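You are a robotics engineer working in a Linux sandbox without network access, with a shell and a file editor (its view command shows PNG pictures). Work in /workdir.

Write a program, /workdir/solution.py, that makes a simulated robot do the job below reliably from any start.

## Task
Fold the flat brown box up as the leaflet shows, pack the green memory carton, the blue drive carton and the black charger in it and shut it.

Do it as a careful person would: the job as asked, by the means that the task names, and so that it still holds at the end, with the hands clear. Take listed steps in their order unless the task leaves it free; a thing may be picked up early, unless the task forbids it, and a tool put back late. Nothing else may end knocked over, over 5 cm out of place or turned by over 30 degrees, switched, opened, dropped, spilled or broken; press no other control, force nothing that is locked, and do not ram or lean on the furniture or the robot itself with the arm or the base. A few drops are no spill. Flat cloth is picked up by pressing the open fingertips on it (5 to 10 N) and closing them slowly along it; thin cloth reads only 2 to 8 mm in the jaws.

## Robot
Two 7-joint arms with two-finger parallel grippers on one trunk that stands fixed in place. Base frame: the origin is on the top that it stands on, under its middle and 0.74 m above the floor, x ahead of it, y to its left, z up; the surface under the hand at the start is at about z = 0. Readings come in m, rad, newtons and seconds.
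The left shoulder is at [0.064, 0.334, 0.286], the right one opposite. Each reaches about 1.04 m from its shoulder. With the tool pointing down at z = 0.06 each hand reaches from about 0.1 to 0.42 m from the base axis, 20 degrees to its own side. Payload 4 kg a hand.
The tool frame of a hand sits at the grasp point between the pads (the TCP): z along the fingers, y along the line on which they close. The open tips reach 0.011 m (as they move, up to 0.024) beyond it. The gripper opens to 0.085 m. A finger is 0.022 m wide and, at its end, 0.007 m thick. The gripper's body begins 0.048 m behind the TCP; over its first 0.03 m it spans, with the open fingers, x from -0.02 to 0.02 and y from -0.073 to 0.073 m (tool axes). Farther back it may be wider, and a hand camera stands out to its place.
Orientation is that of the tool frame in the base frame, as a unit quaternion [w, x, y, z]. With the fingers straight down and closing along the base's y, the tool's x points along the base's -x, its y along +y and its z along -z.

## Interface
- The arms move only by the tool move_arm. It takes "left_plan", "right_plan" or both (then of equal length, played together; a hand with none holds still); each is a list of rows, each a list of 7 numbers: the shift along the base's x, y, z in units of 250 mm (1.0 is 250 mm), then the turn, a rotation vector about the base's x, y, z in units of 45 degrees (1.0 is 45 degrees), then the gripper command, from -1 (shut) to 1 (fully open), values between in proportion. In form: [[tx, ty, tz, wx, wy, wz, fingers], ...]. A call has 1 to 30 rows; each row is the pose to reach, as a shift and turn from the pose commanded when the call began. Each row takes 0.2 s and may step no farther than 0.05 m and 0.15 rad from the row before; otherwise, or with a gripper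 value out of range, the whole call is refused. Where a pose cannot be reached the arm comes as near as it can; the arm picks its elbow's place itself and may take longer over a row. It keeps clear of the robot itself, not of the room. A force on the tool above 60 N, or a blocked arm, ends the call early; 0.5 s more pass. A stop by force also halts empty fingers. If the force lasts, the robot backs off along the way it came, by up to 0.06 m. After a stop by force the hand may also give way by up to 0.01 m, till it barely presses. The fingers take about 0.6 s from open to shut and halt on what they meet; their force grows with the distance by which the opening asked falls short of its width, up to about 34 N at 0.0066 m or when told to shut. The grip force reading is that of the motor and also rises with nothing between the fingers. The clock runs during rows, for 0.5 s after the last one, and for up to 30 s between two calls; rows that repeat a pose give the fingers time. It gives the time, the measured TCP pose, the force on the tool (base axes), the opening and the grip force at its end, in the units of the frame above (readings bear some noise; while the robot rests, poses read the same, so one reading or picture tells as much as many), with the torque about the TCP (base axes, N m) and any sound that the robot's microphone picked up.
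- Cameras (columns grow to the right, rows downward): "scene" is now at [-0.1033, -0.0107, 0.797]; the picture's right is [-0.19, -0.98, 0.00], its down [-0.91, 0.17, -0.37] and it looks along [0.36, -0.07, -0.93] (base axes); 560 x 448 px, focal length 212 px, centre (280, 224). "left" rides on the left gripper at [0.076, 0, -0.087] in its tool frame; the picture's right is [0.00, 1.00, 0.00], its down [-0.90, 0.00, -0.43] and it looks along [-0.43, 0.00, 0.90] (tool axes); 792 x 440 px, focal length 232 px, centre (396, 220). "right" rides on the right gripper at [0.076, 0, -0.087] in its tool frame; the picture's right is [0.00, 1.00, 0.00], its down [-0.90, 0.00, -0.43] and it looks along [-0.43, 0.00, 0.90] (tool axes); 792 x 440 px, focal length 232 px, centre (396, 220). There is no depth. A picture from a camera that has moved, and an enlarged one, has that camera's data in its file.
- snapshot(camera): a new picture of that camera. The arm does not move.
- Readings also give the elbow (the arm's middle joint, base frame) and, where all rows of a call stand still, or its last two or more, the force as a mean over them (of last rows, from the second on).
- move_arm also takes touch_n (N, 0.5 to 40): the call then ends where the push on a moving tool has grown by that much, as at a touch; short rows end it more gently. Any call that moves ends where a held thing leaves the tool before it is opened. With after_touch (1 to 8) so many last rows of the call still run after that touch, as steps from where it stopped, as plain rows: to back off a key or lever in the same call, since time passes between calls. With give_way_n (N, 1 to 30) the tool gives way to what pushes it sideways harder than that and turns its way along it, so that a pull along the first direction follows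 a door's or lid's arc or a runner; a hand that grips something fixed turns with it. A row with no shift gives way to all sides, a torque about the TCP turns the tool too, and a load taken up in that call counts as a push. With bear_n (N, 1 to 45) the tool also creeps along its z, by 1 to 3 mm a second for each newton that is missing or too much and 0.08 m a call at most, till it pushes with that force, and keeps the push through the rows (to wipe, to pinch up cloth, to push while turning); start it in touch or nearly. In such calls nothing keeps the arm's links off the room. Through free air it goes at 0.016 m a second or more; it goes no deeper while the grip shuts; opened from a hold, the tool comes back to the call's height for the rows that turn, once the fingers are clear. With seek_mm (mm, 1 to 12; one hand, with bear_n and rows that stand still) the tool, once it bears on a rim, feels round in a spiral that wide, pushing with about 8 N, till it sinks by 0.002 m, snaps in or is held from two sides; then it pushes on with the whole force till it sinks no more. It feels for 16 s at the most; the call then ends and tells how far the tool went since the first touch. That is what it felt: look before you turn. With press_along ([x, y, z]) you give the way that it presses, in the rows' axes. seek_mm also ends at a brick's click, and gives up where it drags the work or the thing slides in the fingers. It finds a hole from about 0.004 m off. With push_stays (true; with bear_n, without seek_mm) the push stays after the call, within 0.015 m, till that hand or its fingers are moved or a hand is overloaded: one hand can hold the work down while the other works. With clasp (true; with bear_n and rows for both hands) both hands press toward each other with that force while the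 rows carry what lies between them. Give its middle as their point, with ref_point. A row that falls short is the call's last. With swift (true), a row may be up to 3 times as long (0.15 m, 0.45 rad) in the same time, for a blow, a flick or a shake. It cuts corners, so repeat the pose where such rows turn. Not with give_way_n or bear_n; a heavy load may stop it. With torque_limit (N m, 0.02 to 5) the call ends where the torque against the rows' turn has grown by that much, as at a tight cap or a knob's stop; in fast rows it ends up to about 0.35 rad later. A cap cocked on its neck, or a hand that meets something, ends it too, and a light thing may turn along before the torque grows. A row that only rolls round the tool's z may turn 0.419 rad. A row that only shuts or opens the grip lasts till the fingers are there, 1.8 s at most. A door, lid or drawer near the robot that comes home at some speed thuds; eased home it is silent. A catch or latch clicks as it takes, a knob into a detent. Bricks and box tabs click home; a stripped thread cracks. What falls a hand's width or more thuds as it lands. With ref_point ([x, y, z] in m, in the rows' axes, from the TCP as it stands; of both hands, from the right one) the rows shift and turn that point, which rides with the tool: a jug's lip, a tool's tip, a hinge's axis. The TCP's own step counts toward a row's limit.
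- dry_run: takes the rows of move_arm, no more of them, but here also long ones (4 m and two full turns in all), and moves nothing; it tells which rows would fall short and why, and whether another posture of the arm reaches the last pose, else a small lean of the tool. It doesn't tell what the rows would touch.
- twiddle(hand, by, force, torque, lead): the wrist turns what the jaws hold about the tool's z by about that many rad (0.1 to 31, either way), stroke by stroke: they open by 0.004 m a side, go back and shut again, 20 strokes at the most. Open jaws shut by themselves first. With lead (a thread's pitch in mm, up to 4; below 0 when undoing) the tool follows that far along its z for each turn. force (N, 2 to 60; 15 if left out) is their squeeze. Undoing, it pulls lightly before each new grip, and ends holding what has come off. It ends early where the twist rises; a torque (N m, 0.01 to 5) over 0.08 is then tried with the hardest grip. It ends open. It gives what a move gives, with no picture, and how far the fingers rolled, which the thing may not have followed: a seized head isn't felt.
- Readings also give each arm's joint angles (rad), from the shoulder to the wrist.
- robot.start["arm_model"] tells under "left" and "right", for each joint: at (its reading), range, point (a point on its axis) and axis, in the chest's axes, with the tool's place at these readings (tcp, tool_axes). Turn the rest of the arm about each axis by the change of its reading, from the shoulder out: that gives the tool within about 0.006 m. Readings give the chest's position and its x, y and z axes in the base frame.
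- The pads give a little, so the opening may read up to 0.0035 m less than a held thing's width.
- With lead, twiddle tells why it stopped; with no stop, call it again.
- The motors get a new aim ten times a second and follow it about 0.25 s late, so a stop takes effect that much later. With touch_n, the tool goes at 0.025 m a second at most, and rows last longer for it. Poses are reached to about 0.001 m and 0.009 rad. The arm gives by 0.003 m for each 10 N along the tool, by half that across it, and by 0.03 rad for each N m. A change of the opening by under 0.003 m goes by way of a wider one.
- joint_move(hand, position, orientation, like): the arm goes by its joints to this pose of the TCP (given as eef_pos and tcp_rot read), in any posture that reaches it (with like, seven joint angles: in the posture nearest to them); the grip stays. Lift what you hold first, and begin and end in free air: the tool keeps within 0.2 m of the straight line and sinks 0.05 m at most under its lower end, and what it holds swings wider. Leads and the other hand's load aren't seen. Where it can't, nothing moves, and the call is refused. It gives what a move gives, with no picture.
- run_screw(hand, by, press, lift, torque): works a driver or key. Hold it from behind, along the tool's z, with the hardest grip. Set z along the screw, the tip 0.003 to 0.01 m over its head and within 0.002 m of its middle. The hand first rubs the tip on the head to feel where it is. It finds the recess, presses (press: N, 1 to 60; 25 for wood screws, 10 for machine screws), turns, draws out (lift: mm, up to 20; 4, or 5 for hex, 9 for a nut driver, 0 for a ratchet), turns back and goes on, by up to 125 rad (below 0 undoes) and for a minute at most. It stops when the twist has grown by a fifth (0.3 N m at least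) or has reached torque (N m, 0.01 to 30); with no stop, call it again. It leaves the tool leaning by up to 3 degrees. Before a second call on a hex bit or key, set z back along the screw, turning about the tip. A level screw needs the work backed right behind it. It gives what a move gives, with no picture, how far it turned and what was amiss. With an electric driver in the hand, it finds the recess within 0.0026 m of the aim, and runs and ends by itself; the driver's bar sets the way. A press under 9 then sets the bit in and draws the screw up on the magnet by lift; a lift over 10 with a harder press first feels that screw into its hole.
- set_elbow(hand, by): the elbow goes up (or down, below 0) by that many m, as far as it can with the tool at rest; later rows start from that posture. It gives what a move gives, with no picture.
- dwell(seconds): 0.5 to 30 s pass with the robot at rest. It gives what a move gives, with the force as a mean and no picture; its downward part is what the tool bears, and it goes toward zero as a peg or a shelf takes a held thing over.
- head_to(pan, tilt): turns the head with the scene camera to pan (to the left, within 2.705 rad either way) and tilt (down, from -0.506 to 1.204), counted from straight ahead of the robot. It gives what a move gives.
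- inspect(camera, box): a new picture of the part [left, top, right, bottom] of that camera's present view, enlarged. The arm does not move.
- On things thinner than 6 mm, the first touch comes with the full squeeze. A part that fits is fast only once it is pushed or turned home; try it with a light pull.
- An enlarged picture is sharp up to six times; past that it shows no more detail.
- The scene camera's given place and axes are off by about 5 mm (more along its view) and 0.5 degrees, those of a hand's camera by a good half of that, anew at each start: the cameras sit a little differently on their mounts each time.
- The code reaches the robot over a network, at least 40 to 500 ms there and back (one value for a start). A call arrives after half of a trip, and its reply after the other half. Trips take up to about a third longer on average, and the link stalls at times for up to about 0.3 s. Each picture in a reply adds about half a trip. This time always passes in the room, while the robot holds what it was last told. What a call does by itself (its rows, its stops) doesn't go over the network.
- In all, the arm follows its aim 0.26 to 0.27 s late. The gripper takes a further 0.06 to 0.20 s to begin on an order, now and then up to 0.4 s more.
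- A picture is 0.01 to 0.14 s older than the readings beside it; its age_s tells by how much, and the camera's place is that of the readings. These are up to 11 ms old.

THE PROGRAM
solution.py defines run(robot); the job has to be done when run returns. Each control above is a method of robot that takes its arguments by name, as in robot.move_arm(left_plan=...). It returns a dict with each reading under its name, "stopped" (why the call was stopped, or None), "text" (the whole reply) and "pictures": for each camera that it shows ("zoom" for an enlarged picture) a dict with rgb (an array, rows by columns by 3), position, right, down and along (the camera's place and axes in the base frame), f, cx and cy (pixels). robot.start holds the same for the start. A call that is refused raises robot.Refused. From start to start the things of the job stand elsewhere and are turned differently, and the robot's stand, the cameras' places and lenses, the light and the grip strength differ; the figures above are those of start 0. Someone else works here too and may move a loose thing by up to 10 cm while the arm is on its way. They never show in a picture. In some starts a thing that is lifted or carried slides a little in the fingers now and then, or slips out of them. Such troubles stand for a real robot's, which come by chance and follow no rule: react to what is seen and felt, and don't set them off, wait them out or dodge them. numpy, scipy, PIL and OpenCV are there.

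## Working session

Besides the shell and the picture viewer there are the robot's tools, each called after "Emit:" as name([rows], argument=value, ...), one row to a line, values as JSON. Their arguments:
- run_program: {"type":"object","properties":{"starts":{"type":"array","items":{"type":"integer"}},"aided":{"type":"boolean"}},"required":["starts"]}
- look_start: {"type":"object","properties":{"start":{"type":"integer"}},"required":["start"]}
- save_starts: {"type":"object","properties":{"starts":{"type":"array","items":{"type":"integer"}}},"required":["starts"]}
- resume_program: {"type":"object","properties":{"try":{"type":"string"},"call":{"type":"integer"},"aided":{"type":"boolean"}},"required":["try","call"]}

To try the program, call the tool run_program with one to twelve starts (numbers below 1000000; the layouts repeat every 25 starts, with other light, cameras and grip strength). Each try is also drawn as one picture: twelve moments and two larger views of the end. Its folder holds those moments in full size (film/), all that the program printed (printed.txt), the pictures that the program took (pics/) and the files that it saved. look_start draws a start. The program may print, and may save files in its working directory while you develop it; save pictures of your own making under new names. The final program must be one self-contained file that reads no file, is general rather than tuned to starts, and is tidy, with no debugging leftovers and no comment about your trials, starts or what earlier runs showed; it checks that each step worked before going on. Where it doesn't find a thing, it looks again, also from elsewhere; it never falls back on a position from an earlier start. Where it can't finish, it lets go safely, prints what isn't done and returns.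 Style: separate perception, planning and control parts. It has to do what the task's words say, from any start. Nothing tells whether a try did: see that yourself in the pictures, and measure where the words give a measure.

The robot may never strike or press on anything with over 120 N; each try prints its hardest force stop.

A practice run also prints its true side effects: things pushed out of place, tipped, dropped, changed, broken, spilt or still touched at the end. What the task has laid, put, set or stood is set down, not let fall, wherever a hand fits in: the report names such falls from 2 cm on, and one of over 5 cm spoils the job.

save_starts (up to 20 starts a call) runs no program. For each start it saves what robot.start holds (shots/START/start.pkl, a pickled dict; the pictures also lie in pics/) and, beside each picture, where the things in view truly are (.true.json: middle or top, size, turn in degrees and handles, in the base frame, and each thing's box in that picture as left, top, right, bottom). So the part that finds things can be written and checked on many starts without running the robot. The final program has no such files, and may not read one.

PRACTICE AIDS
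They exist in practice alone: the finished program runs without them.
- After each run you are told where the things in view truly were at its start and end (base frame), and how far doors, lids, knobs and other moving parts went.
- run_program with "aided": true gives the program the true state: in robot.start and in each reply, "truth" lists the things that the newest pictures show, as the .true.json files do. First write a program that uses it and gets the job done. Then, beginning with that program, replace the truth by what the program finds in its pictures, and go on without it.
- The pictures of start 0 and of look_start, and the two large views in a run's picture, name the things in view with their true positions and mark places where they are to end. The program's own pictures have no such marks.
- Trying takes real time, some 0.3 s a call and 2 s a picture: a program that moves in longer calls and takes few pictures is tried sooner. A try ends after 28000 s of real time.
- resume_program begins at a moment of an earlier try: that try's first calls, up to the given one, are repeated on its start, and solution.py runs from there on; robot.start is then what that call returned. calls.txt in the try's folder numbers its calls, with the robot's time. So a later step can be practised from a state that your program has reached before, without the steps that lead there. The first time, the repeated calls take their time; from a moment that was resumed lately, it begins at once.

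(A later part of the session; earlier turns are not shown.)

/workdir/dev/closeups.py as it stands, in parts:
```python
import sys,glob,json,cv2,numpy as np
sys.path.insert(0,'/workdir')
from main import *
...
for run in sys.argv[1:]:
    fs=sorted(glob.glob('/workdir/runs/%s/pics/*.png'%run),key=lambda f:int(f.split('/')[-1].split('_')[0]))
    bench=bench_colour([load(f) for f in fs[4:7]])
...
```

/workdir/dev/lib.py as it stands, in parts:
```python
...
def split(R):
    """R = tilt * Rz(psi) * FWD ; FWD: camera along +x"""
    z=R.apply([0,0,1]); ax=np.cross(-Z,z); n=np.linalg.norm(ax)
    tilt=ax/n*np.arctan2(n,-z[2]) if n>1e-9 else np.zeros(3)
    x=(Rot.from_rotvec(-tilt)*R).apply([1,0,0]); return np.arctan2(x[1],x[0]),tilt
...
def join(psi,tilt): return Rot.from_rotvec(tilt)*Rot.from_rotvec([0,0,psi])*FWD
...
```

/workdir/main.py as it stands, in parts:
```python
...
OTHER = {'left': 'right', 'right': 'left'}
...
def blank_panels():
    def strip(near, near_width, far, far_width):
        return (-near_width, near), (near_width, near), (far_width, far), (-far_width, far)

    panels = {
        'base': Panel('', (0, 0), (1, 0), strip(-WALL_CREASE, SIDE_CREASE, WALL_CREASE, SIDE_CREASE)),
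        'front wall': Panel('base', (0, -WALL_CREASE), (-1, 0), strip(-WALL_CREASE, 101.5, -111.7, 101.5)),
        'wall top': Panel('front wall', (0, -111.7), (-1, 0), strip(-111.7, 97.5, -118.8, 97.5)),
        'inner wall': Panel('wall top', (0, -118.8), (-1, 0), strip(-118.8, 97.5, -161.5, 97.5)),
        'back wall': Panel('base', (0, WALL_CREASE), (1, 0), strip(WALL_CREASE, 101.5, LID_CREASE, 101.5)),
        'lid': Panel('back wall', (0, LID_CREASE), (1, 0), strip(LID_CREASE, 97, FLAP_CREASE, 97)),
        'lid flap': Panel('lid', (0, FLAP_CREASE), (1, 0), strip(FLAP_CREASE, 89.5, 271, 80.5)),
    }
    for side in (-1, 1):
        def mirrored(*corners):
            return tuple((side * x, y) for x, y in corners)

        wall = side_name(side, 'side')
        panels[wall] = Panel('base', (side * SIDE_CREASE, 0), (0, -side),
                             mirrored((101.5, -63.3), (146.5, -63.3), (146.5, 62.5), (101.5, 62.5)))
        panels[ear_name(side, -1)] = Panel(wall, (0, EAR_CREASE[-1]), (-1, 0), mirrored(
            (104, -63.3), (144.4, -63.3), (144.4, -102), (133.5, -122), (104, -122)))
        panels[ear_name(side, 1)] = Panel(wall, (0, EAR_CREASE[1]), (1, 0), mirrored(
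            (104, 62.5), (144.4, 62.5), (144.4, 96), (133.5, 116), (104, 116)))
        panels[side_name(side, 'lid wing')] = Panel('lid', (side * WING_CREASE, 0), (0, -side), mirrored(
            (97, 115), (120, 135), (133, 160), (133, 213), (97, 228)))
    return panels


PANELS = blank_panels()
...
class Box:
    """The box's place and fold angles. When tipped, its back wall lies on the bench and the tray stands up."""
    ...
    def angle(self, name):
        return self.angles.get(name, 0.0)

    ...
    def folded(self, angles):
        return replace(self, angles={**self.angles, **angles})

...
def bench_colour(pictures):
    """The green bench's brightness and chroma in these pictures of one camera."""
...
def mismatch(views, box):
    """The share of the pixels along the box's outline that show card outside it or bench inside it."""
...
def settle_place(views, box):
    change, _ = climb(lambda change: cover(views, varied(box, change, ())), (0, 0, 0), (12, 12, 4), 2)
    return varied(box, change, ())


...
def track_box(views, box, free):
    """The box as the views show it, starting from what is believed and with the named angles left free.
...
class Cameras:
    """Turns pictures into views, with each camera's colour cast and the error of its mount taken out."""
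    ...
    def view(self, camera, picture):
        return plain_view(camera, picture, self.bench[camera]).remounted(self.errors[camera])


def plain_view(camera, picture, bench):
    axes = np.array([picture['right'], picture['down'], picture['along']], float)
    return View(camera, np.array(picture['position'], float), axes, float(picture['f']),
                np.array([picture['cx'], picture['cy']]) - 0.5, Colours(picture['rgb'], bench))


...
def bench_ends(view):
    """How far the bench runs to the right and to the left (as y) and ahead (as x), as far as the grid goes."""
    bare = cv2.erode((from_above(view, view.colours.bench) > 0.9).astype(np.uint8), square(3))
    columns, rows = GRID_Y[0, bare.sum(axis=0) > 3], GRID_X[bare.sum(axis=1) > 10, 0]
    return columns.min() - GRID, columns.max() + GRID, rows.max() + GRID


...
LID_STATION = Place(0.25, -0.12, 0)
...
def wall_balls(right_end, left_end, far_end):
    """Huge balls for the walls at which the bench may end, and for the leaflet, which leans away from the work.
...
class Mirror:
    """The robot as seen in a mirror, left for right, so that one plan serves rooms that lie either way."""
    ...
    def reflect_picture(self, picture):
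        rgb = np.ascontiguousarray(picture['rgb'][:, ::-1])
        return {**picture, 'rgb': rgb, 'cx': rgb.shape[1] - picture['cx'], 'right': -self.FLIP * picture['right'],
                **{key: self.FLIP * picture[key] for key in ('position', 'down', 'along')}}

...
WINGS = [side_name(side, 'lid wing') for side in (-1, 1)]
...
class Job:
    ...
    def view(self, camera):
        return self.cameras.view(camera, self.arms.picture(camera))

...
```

```bash
cd /workdir; cat > dev/replay.py <<'E'
import sys,glob,json,cv2,numpy as np
sys.path.insert(0,'/workdir')
from main import *
class Run:
    def __init__(s,run):
        fs=sorted(glob.glob('/workdir/runs/%s/pics/*.png'%run),key=lambda f:int(f.split('/')[-1].split('_')[0]))
        s.fs=fs; s.mir=False
        p=s.load(fs[3])[1]; v=plain_view('scene',p,bench_colour([p])); r,l,f=bench_ends(v)
        if l+r>0.02: s.mir=True; r,l=-l,-r
        s.walls=wall_balls(r,l,f)
        s.survey=[s.load(f) for f in fs[4:9]]
        s.cams=Cameras(s.survey)
        k=[s.load_name(f) for f in fs]
        s.looks=[i for i in range(9,len(fs)-2) if k[i:i+3]==['scene','left','right']]
    def load_name(s,f):
        n=f.split('_')[-1][:-4].replace('zoom','scene'); return OTHER.get(n,n) if s.mir else n
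    def num(s,i): return int(s.fs[i].split('/')[-1].split('_')[0])
    def load(s,f):
        c=json.load(open(f[:-4]+'.json')); p={k:(np.array(v) if isinstance(v,list) else v) for k,v in c.items()}
        p['rgb']=cv2.imread(f)[:,:,::-1].copy()
        if s.mir: p=Mirror.reflect_picture(Mirror,p)
        return s.load_name(f),p
    def views(s,i,n=3): return [s.cams.view(*s.load(f)) for f in s.fs[i:i+n]]
    def at(s,num): return [i for i in range(len(s.fs)) if s.num(i)==num][0]
TRAY={n:90 for n in PANELS if n!='base'}; TRAY.update({'back wall':43,'lid':0,'lid flap':57})
E
cat > dev/wings.py <<'E'
from replay import *
for run in sys.argv[1:]:
    R=Run(run); o=run
    idx=[R.at(n) for n in (347,370,389,410,422,436,449,463,493,539)] if '323' in run else [R.looks[-2]]
    for i in idx:
        free=['back wall','lid',*WINGS,'lid flap']; n=R.num(i)
        b=Box(LID_STATION,TRAY,tipped='323' in run and n<400)
        if '323' in run and n<380: b=b.folded({'lid flap':0, WINGS[0]:0 if n<360 else 90})
        v=R.views(i)
        try: b=track_box(v,b,free); o+='\n  #%d (%.0f,%.0f,%.1f) '%(n,1000*b.place.x,1000*b.place.y,b.place.yaw)+' '.join('%s %.0f'%(k[:10],b.angle(k)) for k in free)+' mis %.3f'%mismatch(v,b)
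        except Trouble as e: o+='\n  #%d %s'%(n,e)
    print(o.replace('\n','',1) if len(idx)==1 else o,flush=True)
E
cd dev; (timeout 500 python3 wings.py $(cd ../runs; ls -d 070_*) > /tmp/a.txt &  timeout 500 python3 wings.py $(cd ../runs; ls -d 071_*) > /tmp/b.txt; wait); cat /tmp/a.txt /tmp/b.txt
```

```text
070_start225  #467 (252,-117,-0.6) back wall 37 lid 3 left lid w 88 right lid  90 lid flap 66 mis 0.001
070_start226  #467 (254,-117,-0.2) back wall 40 lid 3 left lid w 93 right lid  78 lid flap 55 mis 0.000
070_start228  #440 (254,-117,0.5) back wall 37 lid 3 left lid w 89 right lid  79 lid flap 69 mis 0.000
070_start230  #463 (258,-114,0.9) back wall 40 lid 1 left lid w 89 right lid  92 lid flap 68 mis 0.000
070_start232  #448 (255,-116,0.8) back wall 39 lid 3 left lid w 91 right lid  78 lid flap 67 mis 0.004
070_start233  #486 (251,-118,-1.2) back wall 35 lid 3 left lid w 88 right lid  76 lid flap 65 mis 0.002
070_start236  #459 (254,-118,0.4) back wall 39 lid 1 left lid w 88 right lid  89 lid flap 63 mis 0.003
070_start239  #445 (251,-120,0.5) back wall 39 lid 3 left lid w 90 right lid  78 lid flap 64 mis 0.000
070_start241  #463 (252,-119,-0.0) back wall 39 lid 2 left lid w 91 right lid  75 lid flap 65 mis 0.000
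070_start243  #485 (251,-120,-0.8) back wall 39 lid 5 left lid w 88 right lid  91 lid flap 67 mis 0.005
070_start245  #457 (256,-115,-0.4) back wall 37 lid 2 left lid w 90 right lid  82 lid flap 67 mis 0.008
070_start246  #448 (251,-123,-0.8) back wall 35 lid 9 left lid w 91 right lid  95 lid flap 53 mis 0.000
071_start302  #468 (258,-117,1.2) back wall 40 lid -0 left lid w 91 right lid  79 lid flap 59 mis 0.003
071_start304  #442 (249,-116,-1.1) back wall 38 lid 4 left lid w 90 right lid  76 lid flap 65 mis 0.001
071_start306  #446 (253,-116,0.3) back wall 36 lid 4 left lid w 90 right lid  82 lid flap 64 mis 0.000
071_start309  #443 (257,-112,-0.3) back wall 36 lid 8 left lid w 87 right lid  148 lid flap 64 mis 0.005
071_start310  #450 (253,-119,0.7) back wall 40 lid -2 left lid w 90 right lid  91 lid flap 68 mis 0.001
071_start312  #57 the box does not look as it should
071_start313  #455 (258,-116,0.9) back wall 38 lid 1 left lid w 92 right lid  79 lid flap 59 mis 0.000
071_start315  #440 (253,-115,-0.1) back wall 36 lid 4 left lid w 89 right lid  77 lid flap 67 mis 0.000
071_start319  #471 (253,-119,-1.2) back wall 40 lid 3 left lid w 90 right lid  146 lid flap 66 mis 0.012
071_start322  #440 (250,-117,-0.0) back wall 38 lid 4 left lid w 88 right lid  78 lid flap 64 mis 0.000
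071_start323
  #347 (252,-117,0.0) back wall 41 lid -0 left lid w 1 right lid  0 lid flap 0 mis 0.000
  #370 (252,-118,0.2) back wall 41 lid -0 left lid w 1 right lid  84 lid flap 0 mis 0.000
  #389 (255,-116,0.1) back wall 41 lid 0 left lid w 91 right lid  84 lid flap -1 mis 0.000
  #410 (255,-116,0.1) back wall 41 lid 0 left lid w 91 right lid  84 lid flap 54 mis 0.000
  #422 (254,-115,0.3) back wall 37 lid 3 left lid w 90 right lid  78 lid flap 56 mis 0.000
  #436 (254,-115,0.3) back wall 37 lid 3 left lid w 90 right lid  78 lid flap 56 mis 0.000
  #449 (254,-115,0.3) back wall 37 lid 3 left lid w 90 right lid  78 lid flap 55 mis 0.000
  #463 (254,-115,0.4) back wall 38 lid 2 left lid w 90 right lid  77 lid flap 58 mis 0.000
  #493 (264,-181,9.2) back wall 50 lid 21 left lid w 87 right lid  77 lid flap 53 mis 0.008
  #539 (265,-200,9.9) back wall 43 lid 25 left lid w 31 right lid  75 lid flap 60 mis 0.039
071_start324  #447 (255,-119,0.4) back wall 35 lid 4 left lid w 93 right lid  78 lid flap 64 mis 0.007
```

```bash
cd /workdir; cat lg.sh; ls -d runs/06[5-9]* | tr '\n' ' '; ./lg.sh 067_start$(ls -d runs/067* | head -1 | sed 's/.*start//') 12 40 200
```

```text
#!/bin/bash
# ./lg.sh RUNDIR from_step [nlines]
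awk -v s="[$2]" 'index($0,s)==1{p=1} p' /workdir/runs/$1/log.txt | head -${3:-40} | cut -c1-${4:-170} | sed 's/ move / /; s/the commanded pose.*//; s/  */ /g'
runs/065_start101 runs/065_start105 runs/065_start114 runs/065_start116 runs/065_start117 runs/065_start121 runs/065_start123 runs/065_start124 runs/066_start100 runs/066_start103 runs/066_start105 runs/066_start107 runs/066_start116 runs/066_start120 runs/066_start121 runs/066_start124 runs/066_start133 runs/066_start143 runs/067_start125 runs/067_start126 runs/067_start130 runs/067_start132 runs/067_start136 runs/067_start139 runs/067_start141 runs/067_start145 runs/067_start149 runs/067_start153 runs/067_start158 runs/067_start168 runs/068_start202 runs/068_start204 runs/068_start206 runs/068_start209 runs/068_start210 runs/068_start212 runs/068_start213 runs/068_start215 runs/068_start217 runs/068_start219 runs/068_start222 runs/068_start223 runs/069_start100 runs/069_start103 runs/069_start117 runs/069_start121 runs/069_start124 runs/069_start132 runs/069_start133 runs/069_start141 runs/069_start153 runs/069_start209 [12] #322 t716 r763 fold the right lid wing
323 hold:1875 r[212,-85,41] F[0,0,1] g0.0 | [0.251, 0.103] -180.0 
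324 hold:1875 r[212,-86,28] F[0,-1,0] g0.0 stopped in row 7 (right hand): the force on the tool changed by as muc | [0.251, 0.103] -180.0 
325 hold:1875 r[213,-86,28] F[-3,0,16] g0.0 | [0.251, 0.103] -180.0 
328 wedge:1881 l[404,-64,29] F[0,0,0] g0.1 | [0.251, 0.103] -180.0 
329 wedge:1882 l[404,-65,24] F[0,0,3] g0.1 | [0.251, 0.103] -180.0 
330 wedge:1885 l[397,-66,24] F[9,-1,0] g0.1 | [0.251, 0.103] -180.0 
331 dwel wedge:1886 l[397,-66,24] F[9,-1,0] g0.1 r[213,-86,28] F[-4,-2,34] g0.0 | [0.251, 0.103] -180.0 
332 wedge:1885 l[396,-66,24] F[12,-2,1] g0.1 | [0.251, 0.103] -180.0 
333 dwel wedge:1886 l[396,-66,24] F[10,0,0] g0.1 r[213,-86,28] F[-5,-2,35] g0.0 | [0.251, 0.103] -180.0 
334 fold_panel:1906 l[336,-67,39] F[0,0,4] g0.1 | [0.25, 0.103] -180.0 llw=153
335 dwel fold_panel:1907 l[335,-67,39] F[2,1,3] g0.1 r[213,-85,27] F[-5,-3,36] g0.0 | [0.25, 0.103] -180.0 
336 fold_panel:1908 l[379,-66,46] F[0,0,0] g0.1 | [0.25, 0.103] -180.0 llw=91
337 fold_panel:1909 l[379,-67,107] F[-1,0,0] g0.1 | [0.25, 0.103] -180.0 
338 fold_panel:1910 r[214,-86,76] F[0,0,0] g0.0 | [0.25, 0.103] -180.0 
339 look:1581 l[360,270,210] F[0,0,-1] g0.1 r[359,-271,210] F[-1,0,0] g0.0 | [0.25, 0.103] -180.0 
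 #342 look (249,-119,-0.7) rlw 91/91 tilt 42
343 dwel l[360,270,210] F[0,0,-1] g0.1 r[359,-271,210] F[0,0,-1] g0.0 | [0.25, 0.103] -180.0 
[13] #343 t762 r805 fold the left lid wing
344 hold:1875 l[311,-61,43] F[0,1,0] g0.1 | [0.25, 0.103] -180.0 
345 hold:1875 l[310,-60,29] F[0,0,1] g0.1 stopped in row 7 (left hand): the force on the tool changed by as much | [0.25, 0.103] -180.0 
346 hold:1875 l[310,-60,28] F[-2,3,12] g0.1 | [0.25, 0.103] -180.0 
349 wedge:1881 r[99,-77,30] F[-1,1,0] g0.0 | [0.251, 0.103] -180.0 
350 wedge:1882 r[101,-77,24] F[2,-1,7] g0.0 | [0.251, 0.103] -180.0 
351 wedge:1885 r[108,-77,24] F[-18,0,10] g0.0 | [0.251, 0.103] -180.0 
352 dwel wedge:1886 l[310,-60,28] F[-5,8,36] g0.1 r[108,-77,24] F[-18,0,10] g0.0 | [0.251, 0.103] -180.0 
353 fold_panel:1906 r[170,-76,37] F[-1,-1,3] g0.0 | [0.252, 0.101] -179.0 rlw=156
354 dwel fold_panel:1907 l[312,-61,28] F[-3,6,34] g0.1 r[170,-76,37] F[-1,0,3] g0.0 | [0.252, 0.101] -179.0 
355 fold_panel:1908 r[123,-77,48] F[0,1,0] g0.0 | [0.252, 0.101] -179.0 rlw=92
356 fold_panel:1909 r[123,-77,108] F[-1,0,-1] g0.0 | [0.252, 0.101] -179.0 
357 fold_panel:1910 l[309,-60,72] F[-1,1,0] g0.1 | [0.252, 0.101] -179.0 
358 look:1581 l[360,270,210] F[1,-1,0] g0.1 r[360,-269,211] F[0,0,0] g0.0 | [0.252, 0.101] -179.0 
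 #361 look (251,-118,-0.9) llw 92/92 tilt 42
362 dwel l[360,270,210] F[0,1,-1] g0.1 r[360,-269,211] F[0,0,1] g0.0 | [0.252, 0.101] -179.0 
[14] #362 t802 r846 fold the lid flap
363 hold:1875 l[278,-30,42] F[0,1,0] g0.1 | [0.252, 0.101] -179.0 
364 hold:1875 l[278,-27,29] F[1,1,1] g0.1 stopped in row 7 (left hand): the force on the tool changed by as much | [0.252, 0.101] -179.0 
365 hold:1875 l[278,-27,28] F[-2,2,13] g0.1 | [0.252, 0.101] -179.0 
368 wedge:1881 r[259,-173,31] F[0,-1,0] g0.0 | [0.252, 0.101] -179.0 
369 wedge:1882 r[260,-172,24] F[-2,1,6] g0.0 | [0.252, 0.101] -179.0 
```

```bash
cd /workdir; cat > dev/wings2.py <<'E'
from replay import *
for run in sys.argv[1:]:
    if '312' in run: continue
    R=Run(run); o=run; b=Box(LID_STATION,TRAY,tipped=True).folded({'back wall':41})
    cand=[i for i in R.looks if 330<R.num(i)<470]
    best=None
    for i in cand:
        v=R.views(i); g=settle_place(v,b); m=mismatch(v,g)
        if best is None or m<best[0]: best=(m,i,g,v)
    m,i,g,v=best; free=['back wall',*WINGS,'lid flap']
    b=track_box(v,g,free)
    print(run,'#%d (%.0f,%.0f,%.1f) '%(R.num(i),1000*b.place.x,1000*b.place.y,b.place.yaw)+' '.join('%s %.1f'%(k[:10],b.angle(k)) for k in free)+' mis %.3f'%mismatch(v,b),b.tipped,flush=True)
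E
cd dev; (timeout 500 python3 wings2.py $(cd ../runs; ls -d 070_*) > /tmp/a.txt &  timeout 500 python3 wings2.py $(cd ../runs; ls -d 071_*) > /tmp/b.txt; wait); cat /tmp/a.txt /tmp/b.txt
```

```text
070_start225 #413 (252,-117,-0.3) back wall 41.2 left lid w 88.5 right lid  91.0 lid flap 67.6 mis 0.000 True
070_start226 #413 (252,-117,0.1) back wall 44.9 left lid w 90.9 right lid  91.9 lid flap 53.7 mis 0.000 True
070_start228 #387 (253,-116,0.1) back wall 41.3 left lid w 90.9 right lid  91.1 lid flap 71.7 mis 0.000 True
070_start230 #411 (256,-116,0.7) back wall 45.0 left lid w 87.7 right lid  91.6 lid flap 67.8 mis 0.000 True
070_start232 #395 (254,-116,0.4) back wall 44.7 left lid w 89.1 right lid  90.5 lid flap 68.1 mis 0.000 True
070_start233 #420 (251,-117,-0.3) back wall 37.5 left lid w 89.9 right lid  90.9 lid flap 67.8 mis 0.002 True
070_start236 #406 (254,-118,0.2) back wall 40.1 left lid w 86.9 right lid  91.8 lid flap 66.9 mis 0.000 True
070_start239 #391 (252,-119,-0.1) back wall 44.2 left lid w 90.1 right lid  93.7 lid flap 67.8 mis 0.000 True
070_start241 #386 (252,-119,-0.4) back wall 44.1 left lid w 91.7 right lid  89.9 lid flap 67.9 mis 0.000 True
070_start243 #412 (251,-119,-0.8) back wall 45.3 left lid w 87.9 right lid  91.3 lid flap 66.8 mis 0.000 True
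070_start245 #390 (254,-115,-0.2) back wall 41.7 left lid w 88.2 right lid  86.8 lid flap 67.7 mis 0.002 True
070_start246 #396 (252,-120,-0.9) back wall 44.3 left lid w 92.6 right lid  94.7 lid flap 55.5 mis 0.000 True
071_start302 #405 (256,-116,0.9) back wall 40.9 left lid w 89.9 right lid  92.6 lid flap 57.2 mis 0.000 True
071_start304 #389 (248,-118,-0.9) back wall 42.2 left lid w 90.0 right lid  91.0 lid flap 67.8 mis 0.000 True
071_start306 #394 (253,-117,0.2) back wall 39.5 left lid w 90.6 right lid  91.1 lid flap 66.6 mis 0.000 True
071_start309 #390 (253,-113,-0.3) back wall 43.3 left lid w 88.8 right lid  93.3 lid flap 68.7 mis 0.000 True
071_start310 #397 (253,-119,0.1) back wall 38.6 left lid w 88.8 right lid  93.5 lid flap 67.9 mis 0.000 True
071_start313 #402 (256,-117,0.5) back wall 39.4 left lid w 90.3 right lid  91.5 lid flap 52.4 mis 0.000 True
071_start315 #388 (252,-116,-0.0) back wall 41.1 left lid w 89.7 right lid  90.7 lid flap 69.6 mis 0.000 True
071_start319 #399 (252,-119,-0.8) back wall 44.6 left lid w 89.8 right lid  92.5 lid flap 65.5 mis 0.000 True
071_start322 #388 (250,-116,-0.2) back wall 41.2 left lid w 89.0 right lid  92.0 lid flap 67.3 mis 0.000 True
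071_start323 #410 (255,-116,0.1) back wall 41.0 left lid w 90.8 right lid  84.4 lid flap 53.9 mis 0.000 True
071_start324 #381 (254,-118,0.0) back wall 41.0 left lid w 92.4 right lid  93.0 lid flap 68.4 mis 0.000 True
```

```bash
cd /workdir; for r in runs/06[5679]_*; do awk '/^\[12\]/{p=1} /^\[14\]/{p=0} p' $r/log.txt | grep -E "fold_panel.*lw=1[3-9]|look" | sed 's/ move / /; s/  */ /g; s/fold_panel:[0-9]*//; s/g0.[0-9]//; s/tilt.*//' | tr '\n' ' ' | cut -c1-260; echo " $r"; done | grep lw | grep -v "^ runs" | cut -c1-260
```

```text
298  l[339,-64,37] F[1,2,4]  | [0.253, 0.1] 180.0 llw=154 303 look:1511 l[360,268,209] F[0,0,0]  r[360,-271,210] F[0,1,0] g0.1 | [0.253, 0.1] 180.0   #306 look (253,-122,0.1) rlw 93/92  317  r[170,-72,38] F[-2,0,2]  | [0.254, 0.099] 180.0 rlw=155 322 look:1511
300  r[339,68,36] F[2,1,4]  | [0.252, -0.102] 0.0 rlw=155 305 look:1511 l[360,271,210] F[0,0,0]  r[360,-268,209] F[0,-1,1] g0.1 | [0.252, -0.102] 0.0   #308 look (252,-118,0.2) rlw 93/92  319  l[169,75,38] F[-2,1,3]  | [0.254, -0.101] 0.0 llw=156 324 look:1511
297  r[336,66,40] F[2,0,3]  | [0.251, -0.102] 0.0 rlw=150 302 look:1511 l[360,269,210] F[0,-1,-1]  r[360,-269,209] F[1,0,1] g0.0 | [0.251, -0.102] 0.0   #305 look (251,-120,0.3) rlw 90/89  316  l[168,74,38] F[-1,0,3]  | [0.253, -0.101] 0.0 llw=154 321 look:151
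320  r[334,72,40] F[1,-1,4]  | [0.251, -0.1] 1.0 rlw=148 321 dwel  l[206,86,28] F[-1,4,36]  r[334,72,40] F[0,-1,3] g0.2 | [0.251, -0.1] 1.0 rlw=149 325 look:1511 l[365,269,207] F[0,0,1]  r[359,-266,209] F[0,0,-1] g0.2 | [0.251, -0.1] 1.0   #328 look (252,-117,
336  r[340,69,37] F[2,-1,3]  | [0.253, -0.102] 0.0 rlw=153 341 look:1511 l[360,270,207] F[0,1,1]  r[363,-268,211] F[0,0,0] g0.1 | [0.253, -0.102] 0.0   #344 look (253,-117,-0.1) rlw 91/90  355  l[169,77,38] F[-1,-2,3]  | [0.255, -0.1] 0.0 llw=154 360 look:1511
301  r[333,66,39] F[1,-1,3]  | [0.249, -0.101] 1.0 rlw=152 306 look:1511 l[360,270,210] F[0,0,0]  r[361,-269,209] F[0,0,1] g0.1 | [0.25, -0.102] 1.0   #309 look (249,-119,0.4) rlw 92/90  320  l[164,74,38] F[-2,1,4]  | [0.251, -0.1] 0.0 llw=153 325 look:1511 l[
328  r[338,67,40] F[2,1,4]  | [0.25, -0.102] 1.0 rlw=144 329 dwel  l[210,86,28] F[-3,4,34]  r[338,67,39] F[1,1,4] g0.2 | [0.25, -0.102] 1.0 rlw=147 333 look:1511 l[363,271,210] F[1,0,0]  r[359,-270,211] F[-1,0,0] g0.2 | [0.25, -0.102] 1.0   #336 look (251,-119
317  l[337,-64,40] F[0,1,4]  | [0.248, 0.103] -179.0 llw=148 322 look:1536 l[362,267,209] F[0,0,0]  r[361,-271,210] F[0,0,1] g0.0 | [0.248, 0.103] -179.0   #325 look (247,-122,-0.9) rlw 88/87  336  r[169,-74,40] F[-1,0,3]  | [0.25, 0.102] -179.0 rlw=152 341 lo
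340  r[334,67,38] F[3,-1,2]  | [0.251, -0.107] 0.0 rlw=155 341 dwel  l[211,83,28] F[-2,3,35]  r[332,68,38] F[2,0,1] g0.0 | [0.251, -0.107] 0.0 rlw=157 345 look:1536 l[358,269,211] F[0,0,1]  r[360,-267,211] F[0,0,1] g0.0 | [0.251, -0.107] 0.0   #348 look (250,-
311  l[338,-65,36] F[1,1,5]  | [0.25, 0.103] 179.0 llw=153 312 dwel  l[337,-65,36] F[1,1,3]  r[210,-82,28] F[-3,-2,33] g0.0 | [0.25, 0.103] 179.0 llw=156 316 look:1536 l[361,272,208] F[0,0,0]  r[359,-268,210] F[0,0,0] g0.0 | [0.25, 0.103] 179.0   #319 look (25
461  r[335,66,39] F[0,1,2]  | [0.249, -0.104] 0.0 rlw=152 466 look:1536 l[359,270,210] F[0,-1,0]  r[361,-270,209] F[0,0,0] g0.0 | [0.249, -0.104] 0.0   #469 look (249,-121,-0.2) rlw 92/90  480  l[166,74,39] F[0,1,4]  | [0.25, -0.103] 0.0 llw=153 485 look:1536 
296  r[336,65,39] F[0,-1,4]  | [0.251, -0.106] 0.0 rlw=152 301 look:1536 l[360,270,210] F[0,1,-1]  r[361,-270,210] F[0,0,0] g0.0 | [0.251, -0.106] 0.0   #304 look (251,-121,0.2) rlw 91/90  315  l[168,74,39] F[0,1,4]  | [0.253, -0.105] 0.0 llw=154 320 look:1536
303  l[335,-70,39] F[2,-1,2]  | [0.251, 0.102] 180.0 llw=151 304 dwel  l[335,-69,39] F[2,-2,3]  r[210,-86,28] F[-2,-4,35] g0.2 | [0.251, 0.102] 180.0 llw=153 308 look:1536 l[360,270,208] F[0,0,0]  r[359,-270,208] F[0,-1,0] g0.2 | [0.251, 0.103] 180.0   #311 lo
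303  r[339,63,41] F[2,0,4]  | [0.25, -0.099] 0.0 rlw=144 304 dwel  l[210,86,28] F[-3,2,35]  r[338,63,40] F[1,0,3] g0.0 | [0.25, -0.099] 0.0 rlw=146 308 look:1536 l[361,267,211] F[0,0,0]  r[355,-270,209] F[0,1,0] g0.0 | [0.25, -0.099] 0.0   #311 look (250,-120,
401  r[335,69,38] F[0,-1,3]  | [0.25, -0.103] 0.0 rlw=154 406 look:1536 l[360,268,212] F[0,0,0]  r[360,-270,210] F[0,0,0] g0.1 | [0.25, -0.103] 0.0   #409 look (250,-118,-0.1) rlw 91/92  420  l[170,76,37] F[-2,1,2]  | [0.254, -0.101] 0.0 llw=156 425 look:1536 
332  l[331,-65,37] F[3,1,2]  | [0.251, 0.107] 180.0 llw=158 333 dwel  l[330,-65,37] F[2,0,2]  r[210,-84,28] F[-2,-2,34] g0.2 | [0.251, 0.107] 180.0 llw=160 337 look:1536 l[356,272,206] F[0,-1,0]  r[358,-271,210] F[0,0,0] g0.2 | [0.251, 0.107] 180.0   #340 look
349  l[339,-65,38] F[2,1,3]  | [0.249, 0.106] -180.0 llw=150 354 look:1536 l[359,270,207] F[0,0,0]  r[362,-268,207] F[0,0,-1] g0.0 | [0.249, 0.106] -180.0   #357 look (248,-122,-0.7) rbe 79/88 rlw 89/89  368  r[170,-75,38] F[0,-1,4]  | [0.251, 0.105] -179.0 rl
334  l[336,-67,39] F[0,0,4]  | [0.25, 0.103] -180.0 llw=153 339 look:1581 l[360,270,210] F[0,0,-1]  r[359,-271,210] F[-1,0,0] g0.0 | [0.25, 0.103] -180.0   #342 look (249,-119,-0.7) rlw 91/91  353  r[170,-76,37] F[-1,-1,3]  | [0.252, 0.101] -179.0 rlw=156 358 
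315  l[334,-66,39] F[0,0,4]  | [0.25, 0.105] 180.0 llw=152 320 look:1581 l[360,269,208] F[1,0,1]  r[360,-270,210] F[-1,0,0] g0.1 | [0.25, 0.105] 180.0   #323 look (249,-120,-0.1) rlw 92/90  334  r[168,-74,38] F[-1,-1,3]  | [0.251, 0.104] -180.0 rlw=155 339 loo
380  l[333,-65,39] F[1,0,3]  | [0.249, 0.104] 180.0 llw=152 385 look:1581 l[360,269,210] F[1,0,0]  r[361,-271,210] F[0,0,-1] g0.1 | [0.249, 0.105] 180.0   #388 look (249,-120,0.3) rlw 91/90  399  r[166,-74,39] F[0,0,2]  | [0.25, 0.103] 180.0 rlw=154 404 look:1
379  r[334,67,40] F[2,1,2]  | [0.25, -0.104] 0.0 rlw=150 380 dwel  l[209,86,28] F[-2,2,35]  r[333,67,39] F[1,0,3] g0.0 | [0.25, -0.104] 0.0 rlw=152 384 look:1581 l[360,272,209] F[0,0,0]  r[362,-270,210] F[0,1,0] g0.0 | [0.25, -0.104] 0.0   #387 look (250,-119,
327  l[334,-68,41] F[2,-1,3]  | [0.251, 0.101] 180.0 llw=150 332 look:1581 l[360,269,209] F[0,-1,0]  r[360,-270,211] F[0,-1,0] g0.0 | [0.251, 0.102] 180.0   #335 look (251,-118,0.4) rlw 90/89  346  r[168,-77,39] F[-1,1,4]  | [0.253, 0.1] 180.0 rlw=153 351 look
313  r[333,66,39] F[0,-1,3]  | [0.251, -0.1] 0.0 rlw=154 318 look:1581 l[359,271,210] F[0,0,-1]  r[362,-271,211] F[0,0,0] g0.0 | [0.251, -0.1] 0.0   #321 look (251,-119,0.4) rlw 93/92  337 look:1581 l[360,269,209] F[-1,-1,0]  r[359,-270,210] F[0,-1,0] g0.0 | [
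321  r[335,65,37] F[0,-1,4]  | [0.249, -0.103] 0.0 rlw=153 322 dwel  l[210,81,28] F[-2,2,34]  r[335,65,37] F[0,-2,4] g0.3 | [0.249, -0.103] 0.0 rlw=155 326 look:1581 l[358,270,208] F[0,0,0]  r[359,-271,210] F[-1,0,1] g0.3 | [0.249, -0.104] 0.0   #329 look (248
311  l[335,-65,40] F[1,-2,4]  | [0.251, 0.105] 180.0 llw=151 316 look:1581 l[360,269,212] F[0,0,0]  r[359,-272,208] F[-1,0,1] g0.0 | [0.251, 0.105] 180.0   #319 look (251,-120,0.2) rlw 91/90  330  r[169,-74,39] F[-1,0,3]  | [0.253, 0.103] 180.0 rlw=154 335 loo
344  r[336,70,38] F[2,-2,3]  | [0.25, -0.106] 0.0 rlw=154 349 look:1581 l[361,269,210] F[1,0,0]  r[360,-272,210] F[0,0,-1] g0.3 | [0.25, -0.106] 0.0   #352 look (250,-116,-0.4) rlw 91/91  363  l[169,78,39] F[-2,0,3]  | [0.252, -0.105] 0.0 llw=152 368 look:1581
350  r[336,67,38] F[3,1,3]  | [0.249, -0.106] 0.0 rlw=151 355 look:1581 l[361,269,210] F[0,-1,0]  r[360,-270,207] F[0,0,0] g0.0 | [0.249, -0.106] 0.0   #358 look (249,-120,0.1) rlw 91/90  369  l[166,76,38] F[-3,1,2]  | [0.251, -0.105] 0.0 llw=153 374 look:1581
353  l[338,-68,39] F[0,1,4]  | [0.25, 0.102] -180.0 llw=151 358 look:1581 l[358,268,210] F[0,1,0]  r[359,-271,210] F[0,0,0] g0.0 | [0.25, 0.102] -180.0   #361 look (248,-119,-0.7) rlw 90/89  372  r[167,-79,40] F[-2,2,4]  | [0.25, 0.1] -179.0 rlw=149 377 look:1
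355  l[328,-82,38] F[0,1,4]  | [0.246, 0.09] 178.0 llw=148 360 look:1581 l[360,271,209] F[1,0,0]  r[361,-271,210] F[0,0,-1] g0.3 | [0.246, 0.09] 178.0  361 join look:1581 l[360,270,209] F[0,1,1]  r[360,-270,210] F[1,1,-1] g0.3 | [0.246, 0.09] 178.0   #364 look
```

```bash
cd /workdir; cat runs/071_start312/printed.txt | cut -c1-200; ls runs/071_start312/pics | grep png | tr '\n' ' '; for r in runs/067_*; do awk '/^\[19\]/{p=1} p' $r/log.txt | grep -E "shut_lid" | grep -o -E "F\[[-0-9,]+\]" | python3 -c "
import sys,re
print([int(sum(int(x)**2 for x in re.findall(r'-?\d+',l))**.5) for l in sys.stdin])"; done
```

```text
clear the bench: the fingers did not get a square grip on the blue drive carton
clear the bench: no way to reach the blue drive carton and a place for it
clear the bench: no way to reach the blue drive carton and a place for it
clear the bench: no way to reach the blue drive carton and a place for it
clear the bench: no way to reach the blue drive carton and a place for it
clear the bench: no way to reach the blue drive carton and a place for it
Not done: clear the bench; fold up the right side; fold up the left side; fold in the right front ear; fold in the right back ear; fold in the left front ear; fold in the left back ear; raise the fron
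000_left.png 000_right.png 000_scene.png 004_scene.png 005_zoom.png 006_left.png 007_right.png 010_left.png 014_right.png 018_right.png 030_zoom.png 031_left.png 032_right.png 035_right.png 047_zoom.png 048_left.png 049_right.png 050_zoom.png 051_left.png 053_right.png 054_zoom.png 055_left.png 056_right.png 057_zoom.png 059_left.png 060_right.png 061_zoom.png 062_left.png 064_right.png [1, 0, 1, 0, 1, 2, 2, 1, 3, 2, 2, 4, 6, 3, 8, 3, 7, 2, 6, 2, 5, 3, 6, 5, 10, 0, 15, 0, 15, 1]
[1, 0, 2, 0, 1, 1, 3, 1, 4, 3, 4, 2, 2, 1, 1, 2, 2, 3, 4, 3, 5, 3, 7, 6, 14, 1, 16, 0, 15, 0]
[1, 0, 1, 0, 1, 0, 1, 1, 0, 2, 4, 2, 5, 3, 6, 3, 4, 3, 4, 2, 4, 3, 9, 5, 15, 0, 16, 0, 16, 1]
[1, 1, 1, 1, 0, 3, 4, 1, 1, 5, 3, 3, 2, 2, 2, 3, 1, 3, 3, 5, 3, 9, 4, 13, 5, 1, 16, 16, 1, 0]
[1, 0, 1, 0, 0, 1, 2, 1, 2, 1, 2, 2, 1, 3, 2, 2, 3, 3, 2, 3, 4, 4, 8, 4, 12, 0, 16, 0, 16, 0]
[0, 0, 1, 0, 0, 1, 3, 3, 1, 5, 3, 7, 3, 6, 3, 7, 2, 5, 3, 6, 3, 7, 3, 11, 5, 0, 11, 11, 1, 1]
[]
[1, 1, 1, 1, 1, 2, 2, 2, 4, 2, 2, 2, 3, 2, 2, 3, 4, 3, 5, 4, 7, 5, 11, 7, 20, 0, 18, 0, 18, 1]
[1, 1, 1, 1, 1, 1, 2, 3, 1, 6, 3, 1, 0, 2, 2, 3, 3, 2, 3, 7, 3, 7, 4, 15, 7, 0, 16, 16, 0, 1]
[]
[]
[1, 0, 2, 1, 0, 1, 2, 1, 1, 3, 5, 2, 3, 2, 2, 3, 4, 3, 3, 3, 5, 4, 8, 7, 16, 0, 16, 1, 17, 1]
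```

View /workdir/runs/071_start312/film.png

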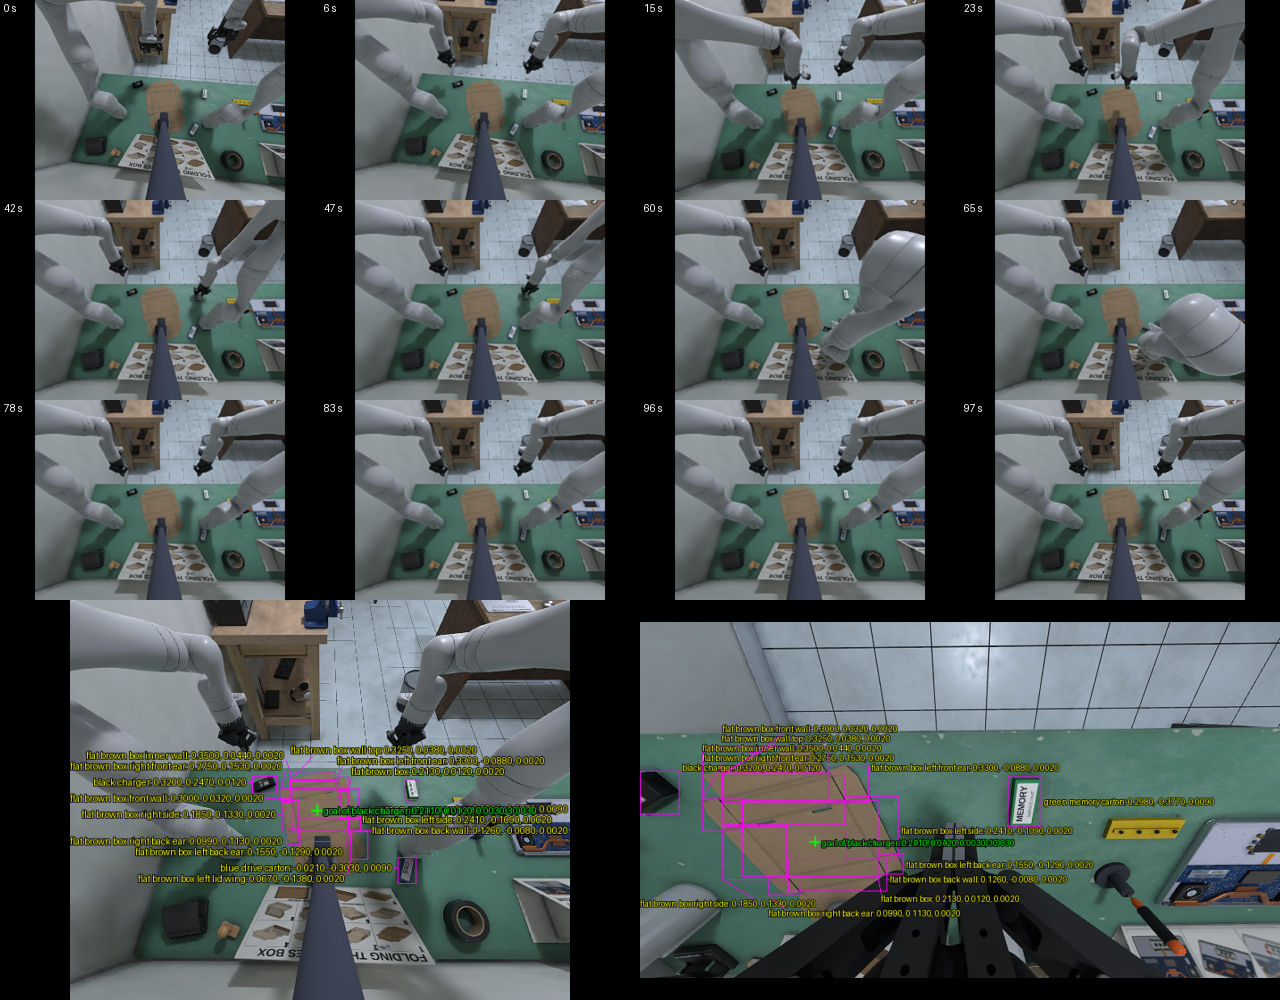

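```bash
cd /workdir; cat dev/mc.py; ls shots | tr '\n' ' '; python3 - <<'E'
import json,glob
for s in range(25):
    f=glob.glob(f'/workdir/shots/{s}/pics/*scene*.true.json')+glob.glob(f'/workdir/shots/{s}/*scene*.true.json')
    t=json.load(open(f[0]))
    if s==12: print(json.dumps(t)[:1500])
    L=t if isinstance(t,list) else t.get('things',t)
    print(s,[(x['name'][:5],[round(c,3) for c in x.get('centre',x.get('middle',[]))[:2]],x.get('yaw',x.get('turn'))) for x in L if 'flat' not in x['name'] and 'centre' in x or x['name']=='flat brown box'])
E
```

```text
import sys; sys.path.insert(0,'/workdir/dev')
from layouts import *
from multiprocessing import Pool
def trial(a):
    s,k=a; V,P,b,lies,walls,T,mir=layout(s); rng=np.random.default_rng(1000*s+k); first=dict(lies); moved=''
    for v in V:
        m=v.silhouette([i.corners(l,0,i.height,margin=4) for i,l in lies.items()])>0
        v.colours.bench[m&~v.colours.card]=True
    if k:
        for _ in range(200):
            it=list(lies)[rng.integers(len(lies))]; l=lies[it]; d=rng.uniform(0.03,0.1)*heading(rng.uniform(0,360))
            n=Lie(l.x+d[0],l.y+d[1],l.yaw+rng.uniform(-25,25))
            bm=BenchMap(V,b,first,it)
            if bm.is_bare(n,it.width/2+3,it.length/2+3) and clearance(item_balls(it,n),ROBOT_BALLS)>0.005: lies[it]=n; moved='%s %.3f %.3f %.0f'%(it.name[:3],n.x,n.y,n.yaw); break
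    j=Job.__new__(Job); j.views=V; j.box=b; j.walls=walls; j.lies=lies; j.failed_grasps=[]; o=[]; j.parked=set(); j.packed=set(ITEMS)-set(lies); j.latched=False
    j.fresh_look=lambda:None; j.locate=lambda i:lies[i]
    def transfer(g,goal):
        lies[g.item]=goal; o.append('%s:%s%d>%.0f,%.0f'%(g.item.name[:3],g.hand[0],g.lean,100*goal.x,100*goal.y))
    j.transfer=transfer
    try:
        j.clear_the_way()
        j.box=Box(LID_STATION,{**{n:90 for n in PANELS if n!='base'},'back wall':40,'lid':0,'lid flap':57})
        for it in list(lies):
            was=lies[it]; x,y,_=LID_STATION.point(it.slot,SLOT_Y)
            g,goal=j.plan_move(it,Lie(x,y,0,CARD)); lies[it]=goal; o.append('%s%d/%.0f'%(g.hand[0],g.lean,split_attitude(g.pose(was,0).rot)[0]))
    except Trouble as t: o.append('FAIL %s'%t)
    return s,k,moved,o
if __name__=='__main__':
    a,n=int(sys.argv[1]),int(sys.argv[2]); t0=time.time()
    with Pool(int(sys.argv[3])) as p:
        for s,k,m,o in p.imap(trial,[(s,k) for k in range(a,n) for s in range(25)]):
            if k==0 or 'FAIL' in o[-1]: print(s,k,m,' '.join(o),flush=True)
    print('end',time.time()-t0)
0 1 10 11 12 13 14 15 16 17 18 19 2 20 21 22 23 24 3 4 5 6 7 8 9 0 [('flat ', [0.151, -0.158], -84.0), ('green', [0.135, 0.138], 39.0), ('blue ', [0.324, 0.077], -166.0), ('black', [0.165, -0.354], -40.0), ('hole ', [0.52, -0.592], None), ('leafl', [0.533, -0.134], -87.0), ('hole ', [0.53, -0.59], -82.0), ('rubbe', [0.56, -0.45], -110.0)]
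1 [('flat ', [0.088, 0.159], -88.0), ('blue ', [0.221, 0.392], -35.0), ('black', [0.221, -0.043], -50.0), ('duct ', [0.53, 0.61], -90.0), ('leafl', [0.527, 0.172], -89.0), ('rubbe', [0.56, -0.15], -110.0), ('small', [0.231, 0.739], -90.0), ('screw', [0.23, 0.74], -90.0)]
2 [('flat ', [0.181, 0.152], 93.0), ('green', [0.194, -0.069], 22.0), ('blue ', [0.041, -0.128], -160.0), ('black', [0.224, 0.357], -81.0)]
3 [('flat ', [0.271, -0.031], 80.0), ('green', [0.016, -0.199], -125.0), ('blue ', [0.168, -0.406], -4.0), ('black', [0.204, 0.31], 174.0), ('screw', [0.24, -0.605], 90.0)]
4 [('flat ', [0.233, -0.025], 65.0), ('green', [0.158, -0.255], 99.0), ('blue ', [0.012, -0.2], -10.0), ('black', [0.285, 0.199], 32.0)]
5 [('flat ', [0.161, -0.072], -106.0), ('green', [0.093, 0.216], -78.0), ('blue ', [0.215, 0.265], 70.0), ('black', [0.239, -0.31], 141.0), ('leafl', [0.534, 0.045], -87.0), ('rubbe', [0.56, -0.35], -110.0), ('hole ', [0.52, -0.492], None), ('duct ', [0.53, 0.41], -90.0)]
6 [('flat ', [0.219, -0.014], 76.0), ('green', [0.204, -0.401], 138.0), ('blue ', [0.183, -0.249], -77.0), ('black', [0.228, 0.185], 45.0), ('screw', [0.24, -0.605], 90.0), ('small', [0.119, -0.589], 90.0)]
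7 [('flat ', [0.209, 0.06], 96.0), ('green', [0.183, -0.207], -156.0), ('blue ', [0.061, -0.209], -80.0), ('black', [0.19, 0.451], -146.0)]
8 [('flat ', [0.146, -0.141], -87.0), ('green', [0.13, 0.224], -96.0), ('blue ', [0.181, 0.129], 79.0), ('black', [0.203, -0.407], 162.0), ('hole ', [0.52, -0.592], None), ('hole ', [0.53, -0.59], -82.0), ('rubbe', [0.56, -0.45], -110.0), ('leafl', [0.529, -0.175], -91.0), ('duct ', [0.53, 0.31], -90.0)]
9 [('flat ', [0.218, 0.041], 63.0), ('green', [0.198, -0.202], 48.0), ('blue ', [0.079, -0.191], -17.0), ('black', [0.229, 0.443], -45.0)]
10 [('flat ', [0.187, -0.035], 119.0), ('green', [0.323, -0.254], -123.0), ('blue ', [0.181, -0.281], 126.0), ('black', [0.18, 0.222], -168.0), ('brack', [0.24, -0.557], 90.0), ('brack', [0.24, -0.589], 90.0), ('small', [0.12, -0.589], 90.0), ('screw', [0.24, -0.605], 90.0), ('brack', [0.24, -0.621], 90.0)]
11 [('flat ', [0.129, -0.001], -89.0), ('green', [0.195, 0.257], 5.0), ('blue ', [0.322, 0.243], 108.0), ('black', [0.229, -0.298], -104.0), ('leafl', [0.531, -0.038], -89.0), ('duct ', [0.53, 0.41], -90.0), ('rubbe', [0.56, -0.35], -110.0), ('small', [0.231, 0.539], -90.0)]
{"time_s": 0.0, "things": [{"name": "flat brown box", "centre": [0.213, 0.012, 0.002], "size": [0.203, 0.133, 0.003], "yaw": 103.0, "tilt": 0, "foot_top_z": [0.0, 0.003], "box": [240, 212, 309, 262]}, {"name": "green memory carton", "centre": [0.285, -0.315, 0.009], "size": [0.04, 0.084, 0.018], "yaw": -96.0, "tilt": 0, "foot_top_z": [0.0, 0.018], "box": [361, 202, 376, 226]}, {"name": "flat brown box inside", "top": [0.211, 0.011, 0.003], "size": [0.176, 0.096], "yaw": 103.0}, {"name": "blue drive carton", "centre": [-0.006, -0.224, 0.009], "size": [0.036, 0.092, 0.018], "yaw": -120.0, "tilt": 0, "foot_top_z": [0.0, 0.018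], "box": [342, 285, 366, 319]}, {"name": "black charger", "centre": [0.321, 0.246, 0.012], "size": [0.042, 0.09, 0.024], "yaw": 25.0, "tilt": 0, "foot_top_z": [0.0, 0.024], "box": [191, 197, 220, 218]}, {"name": "flat brown box left front ear", "centre": [0.33, -0.088, 0.002], "handles": [[0.35, -0.074, 0.002]], "moves": "turns", "axis": [0.22, -0.97, 0.0], "pivot": [0.303, -0.096, 0.002], "now": -0.0, "shut_open": [90.0, 0.0], "box": [294, 197, 309, 212]}, {"name": "flat brown box inner wall", "centre": [0.35, 0.043, 0.002], "handles": [[0.364, 0.047, 0.002]], "moves": "turns", "axis": [0.22, -0.97, 0.0], "pivot": [0.328, 0.038, 0.002], "now": 0.0, "shut_open": [90.0, 0.0], "box": [237, 190, 293, 212]}, {"name": "flat brown box wall top", "centre": [0.325, 0.038, 0.002], "moves": "turns", "axis": [0.22, -0.97, 0.0], "pivot": [0.322, 0.037, 0.002], "now": -
12 [('flat ', [0.213, 0.012], 103.0), ('green', [0.285, -0.315], -96.0), ('blue ', [-0.006, -0.224], -120.0), ('black', [0.321, 0.246], 25.0)]
13 [('flat ', [0.218, 0.1], 119.0), ('green', [0.207, -0.195], -79.0), ('blue ', [0.007, -0.196], 171.0), ('black', [0.209, 0.35], 156.0)]
14 [('flat ', [0.272, -0.079], 107.0), ('green', [0.312, -0.386], -157.0), ('blue ', [0.193, -0.363], -112.0), ('black', [0.165, 0.221], -81.0), ('screw', [0.24, -0.605], 90.0), ('small', [0.12, -0.589], 90.0), ('screw', [0.12, -0.59], 90.0)]
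15 [('flat ', [0.277, -0.064], 74.0), ('green', [0.294, -0.274], 73.0), ('blue ', [0.194, -0.353], 105.0), ('black', [0.104, 0.192], -105.0)]
16 [('flat ', [0.248, -0.078], 62.0), ('green', [0.166, -0.291], -49.0), ('blue ', [0.009, -0.194], -44.0), ('black', [0.197, 0.227], 13.0), ('screw', [0.24, -0.605], 90.0), ('small', [0.119, -0.589], 90.0)]
17 [('flat ', [0.207, 0.038], 69.0), ('green', [0.157, -0.302], -159.0), ('blue ', [0.088, -0.147], -3.0), ('black', [0.227, 0.266], -150.0)]
18 [('flat ', [0.156, -0.06], -95.0), ('green', [0.163, 0.216], 134.0), ('blue ', [0.175, 0.363], 102.0), ('black', [0.169, -0.266], -64.0), ('leafl', [0.532, -0.069], -92.0), ('duct ', [0.53, 0.41], -90.0), ('rubbe', [0.56, -0.35], -110.0)]
19 [('flat ', [0.146, 0.041], 89.0), ('green', [0.097, -0.185], 50.0), ('blue ', [0.257, -0.29], 169.0), ('black', [0.191, 0.255], -80.0)]
20 [('flat ', [0.142, 0.035], -89.0), ('green', [0.276, 0.434], 126.0), ('blue ', [0.285, 0.317], 18.0), ('black', [0.027, -0.154], -66.0), ('leafl', [0.533, 0.099], -92.0), ('small', [0.231, 0.639], -90.0), ('duct ', [0.53, 0.51], -90.0), ('screw', [0.23, 0.64], -90.0)]
21 [('flat ', [0.226, -0.075], 86.0), ('green', [0.286, -0.289], 174.0), ('blue ', [0.186, -0.314], 177.0), ('black', [0.243, 0.182], -90.0), ('small', [0.12, -0.589], 90.0), ('screw', [0.12, -0.59], 90.0)]
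22 [('flat ', [0.211, 0.015], 73.0), ('green', [0.271, -0.278], 142.0), ('blue ', [0.16, -0.238], -175.0), ('black', [0.145, 0.209], 90.0), ('brack', [0.24, -0.557], 90.0), ('brack', [0.24, -0.589], 90.0), ('screw', [0.24, -0.605], 90.0)]
23 [('flat ', [0.21, -0.06], 79.0), ('green', [0.32, -0.363], 100.0), ('blue ', [0.106, -0.227], -110.0), ('black', [0.153, 0.234], 75.0), ('small', [0.12, -0.589], 90.0), ('brack', [0.24, -0.621], 90.0), ('screw', [0.24, -0.605], 90.0), ('brack', [0.24, -0.653], 90.0), ('screw', [0.12, -0.59], 90.0)]
24 [('flat ', [0.23, -0.005], 66.0), ('green', [0.208, -0.256], -42.0), ('blue ', [0.041, -0.156], -31.0), ('black', [0.178, 0.257], -73.0)]
```

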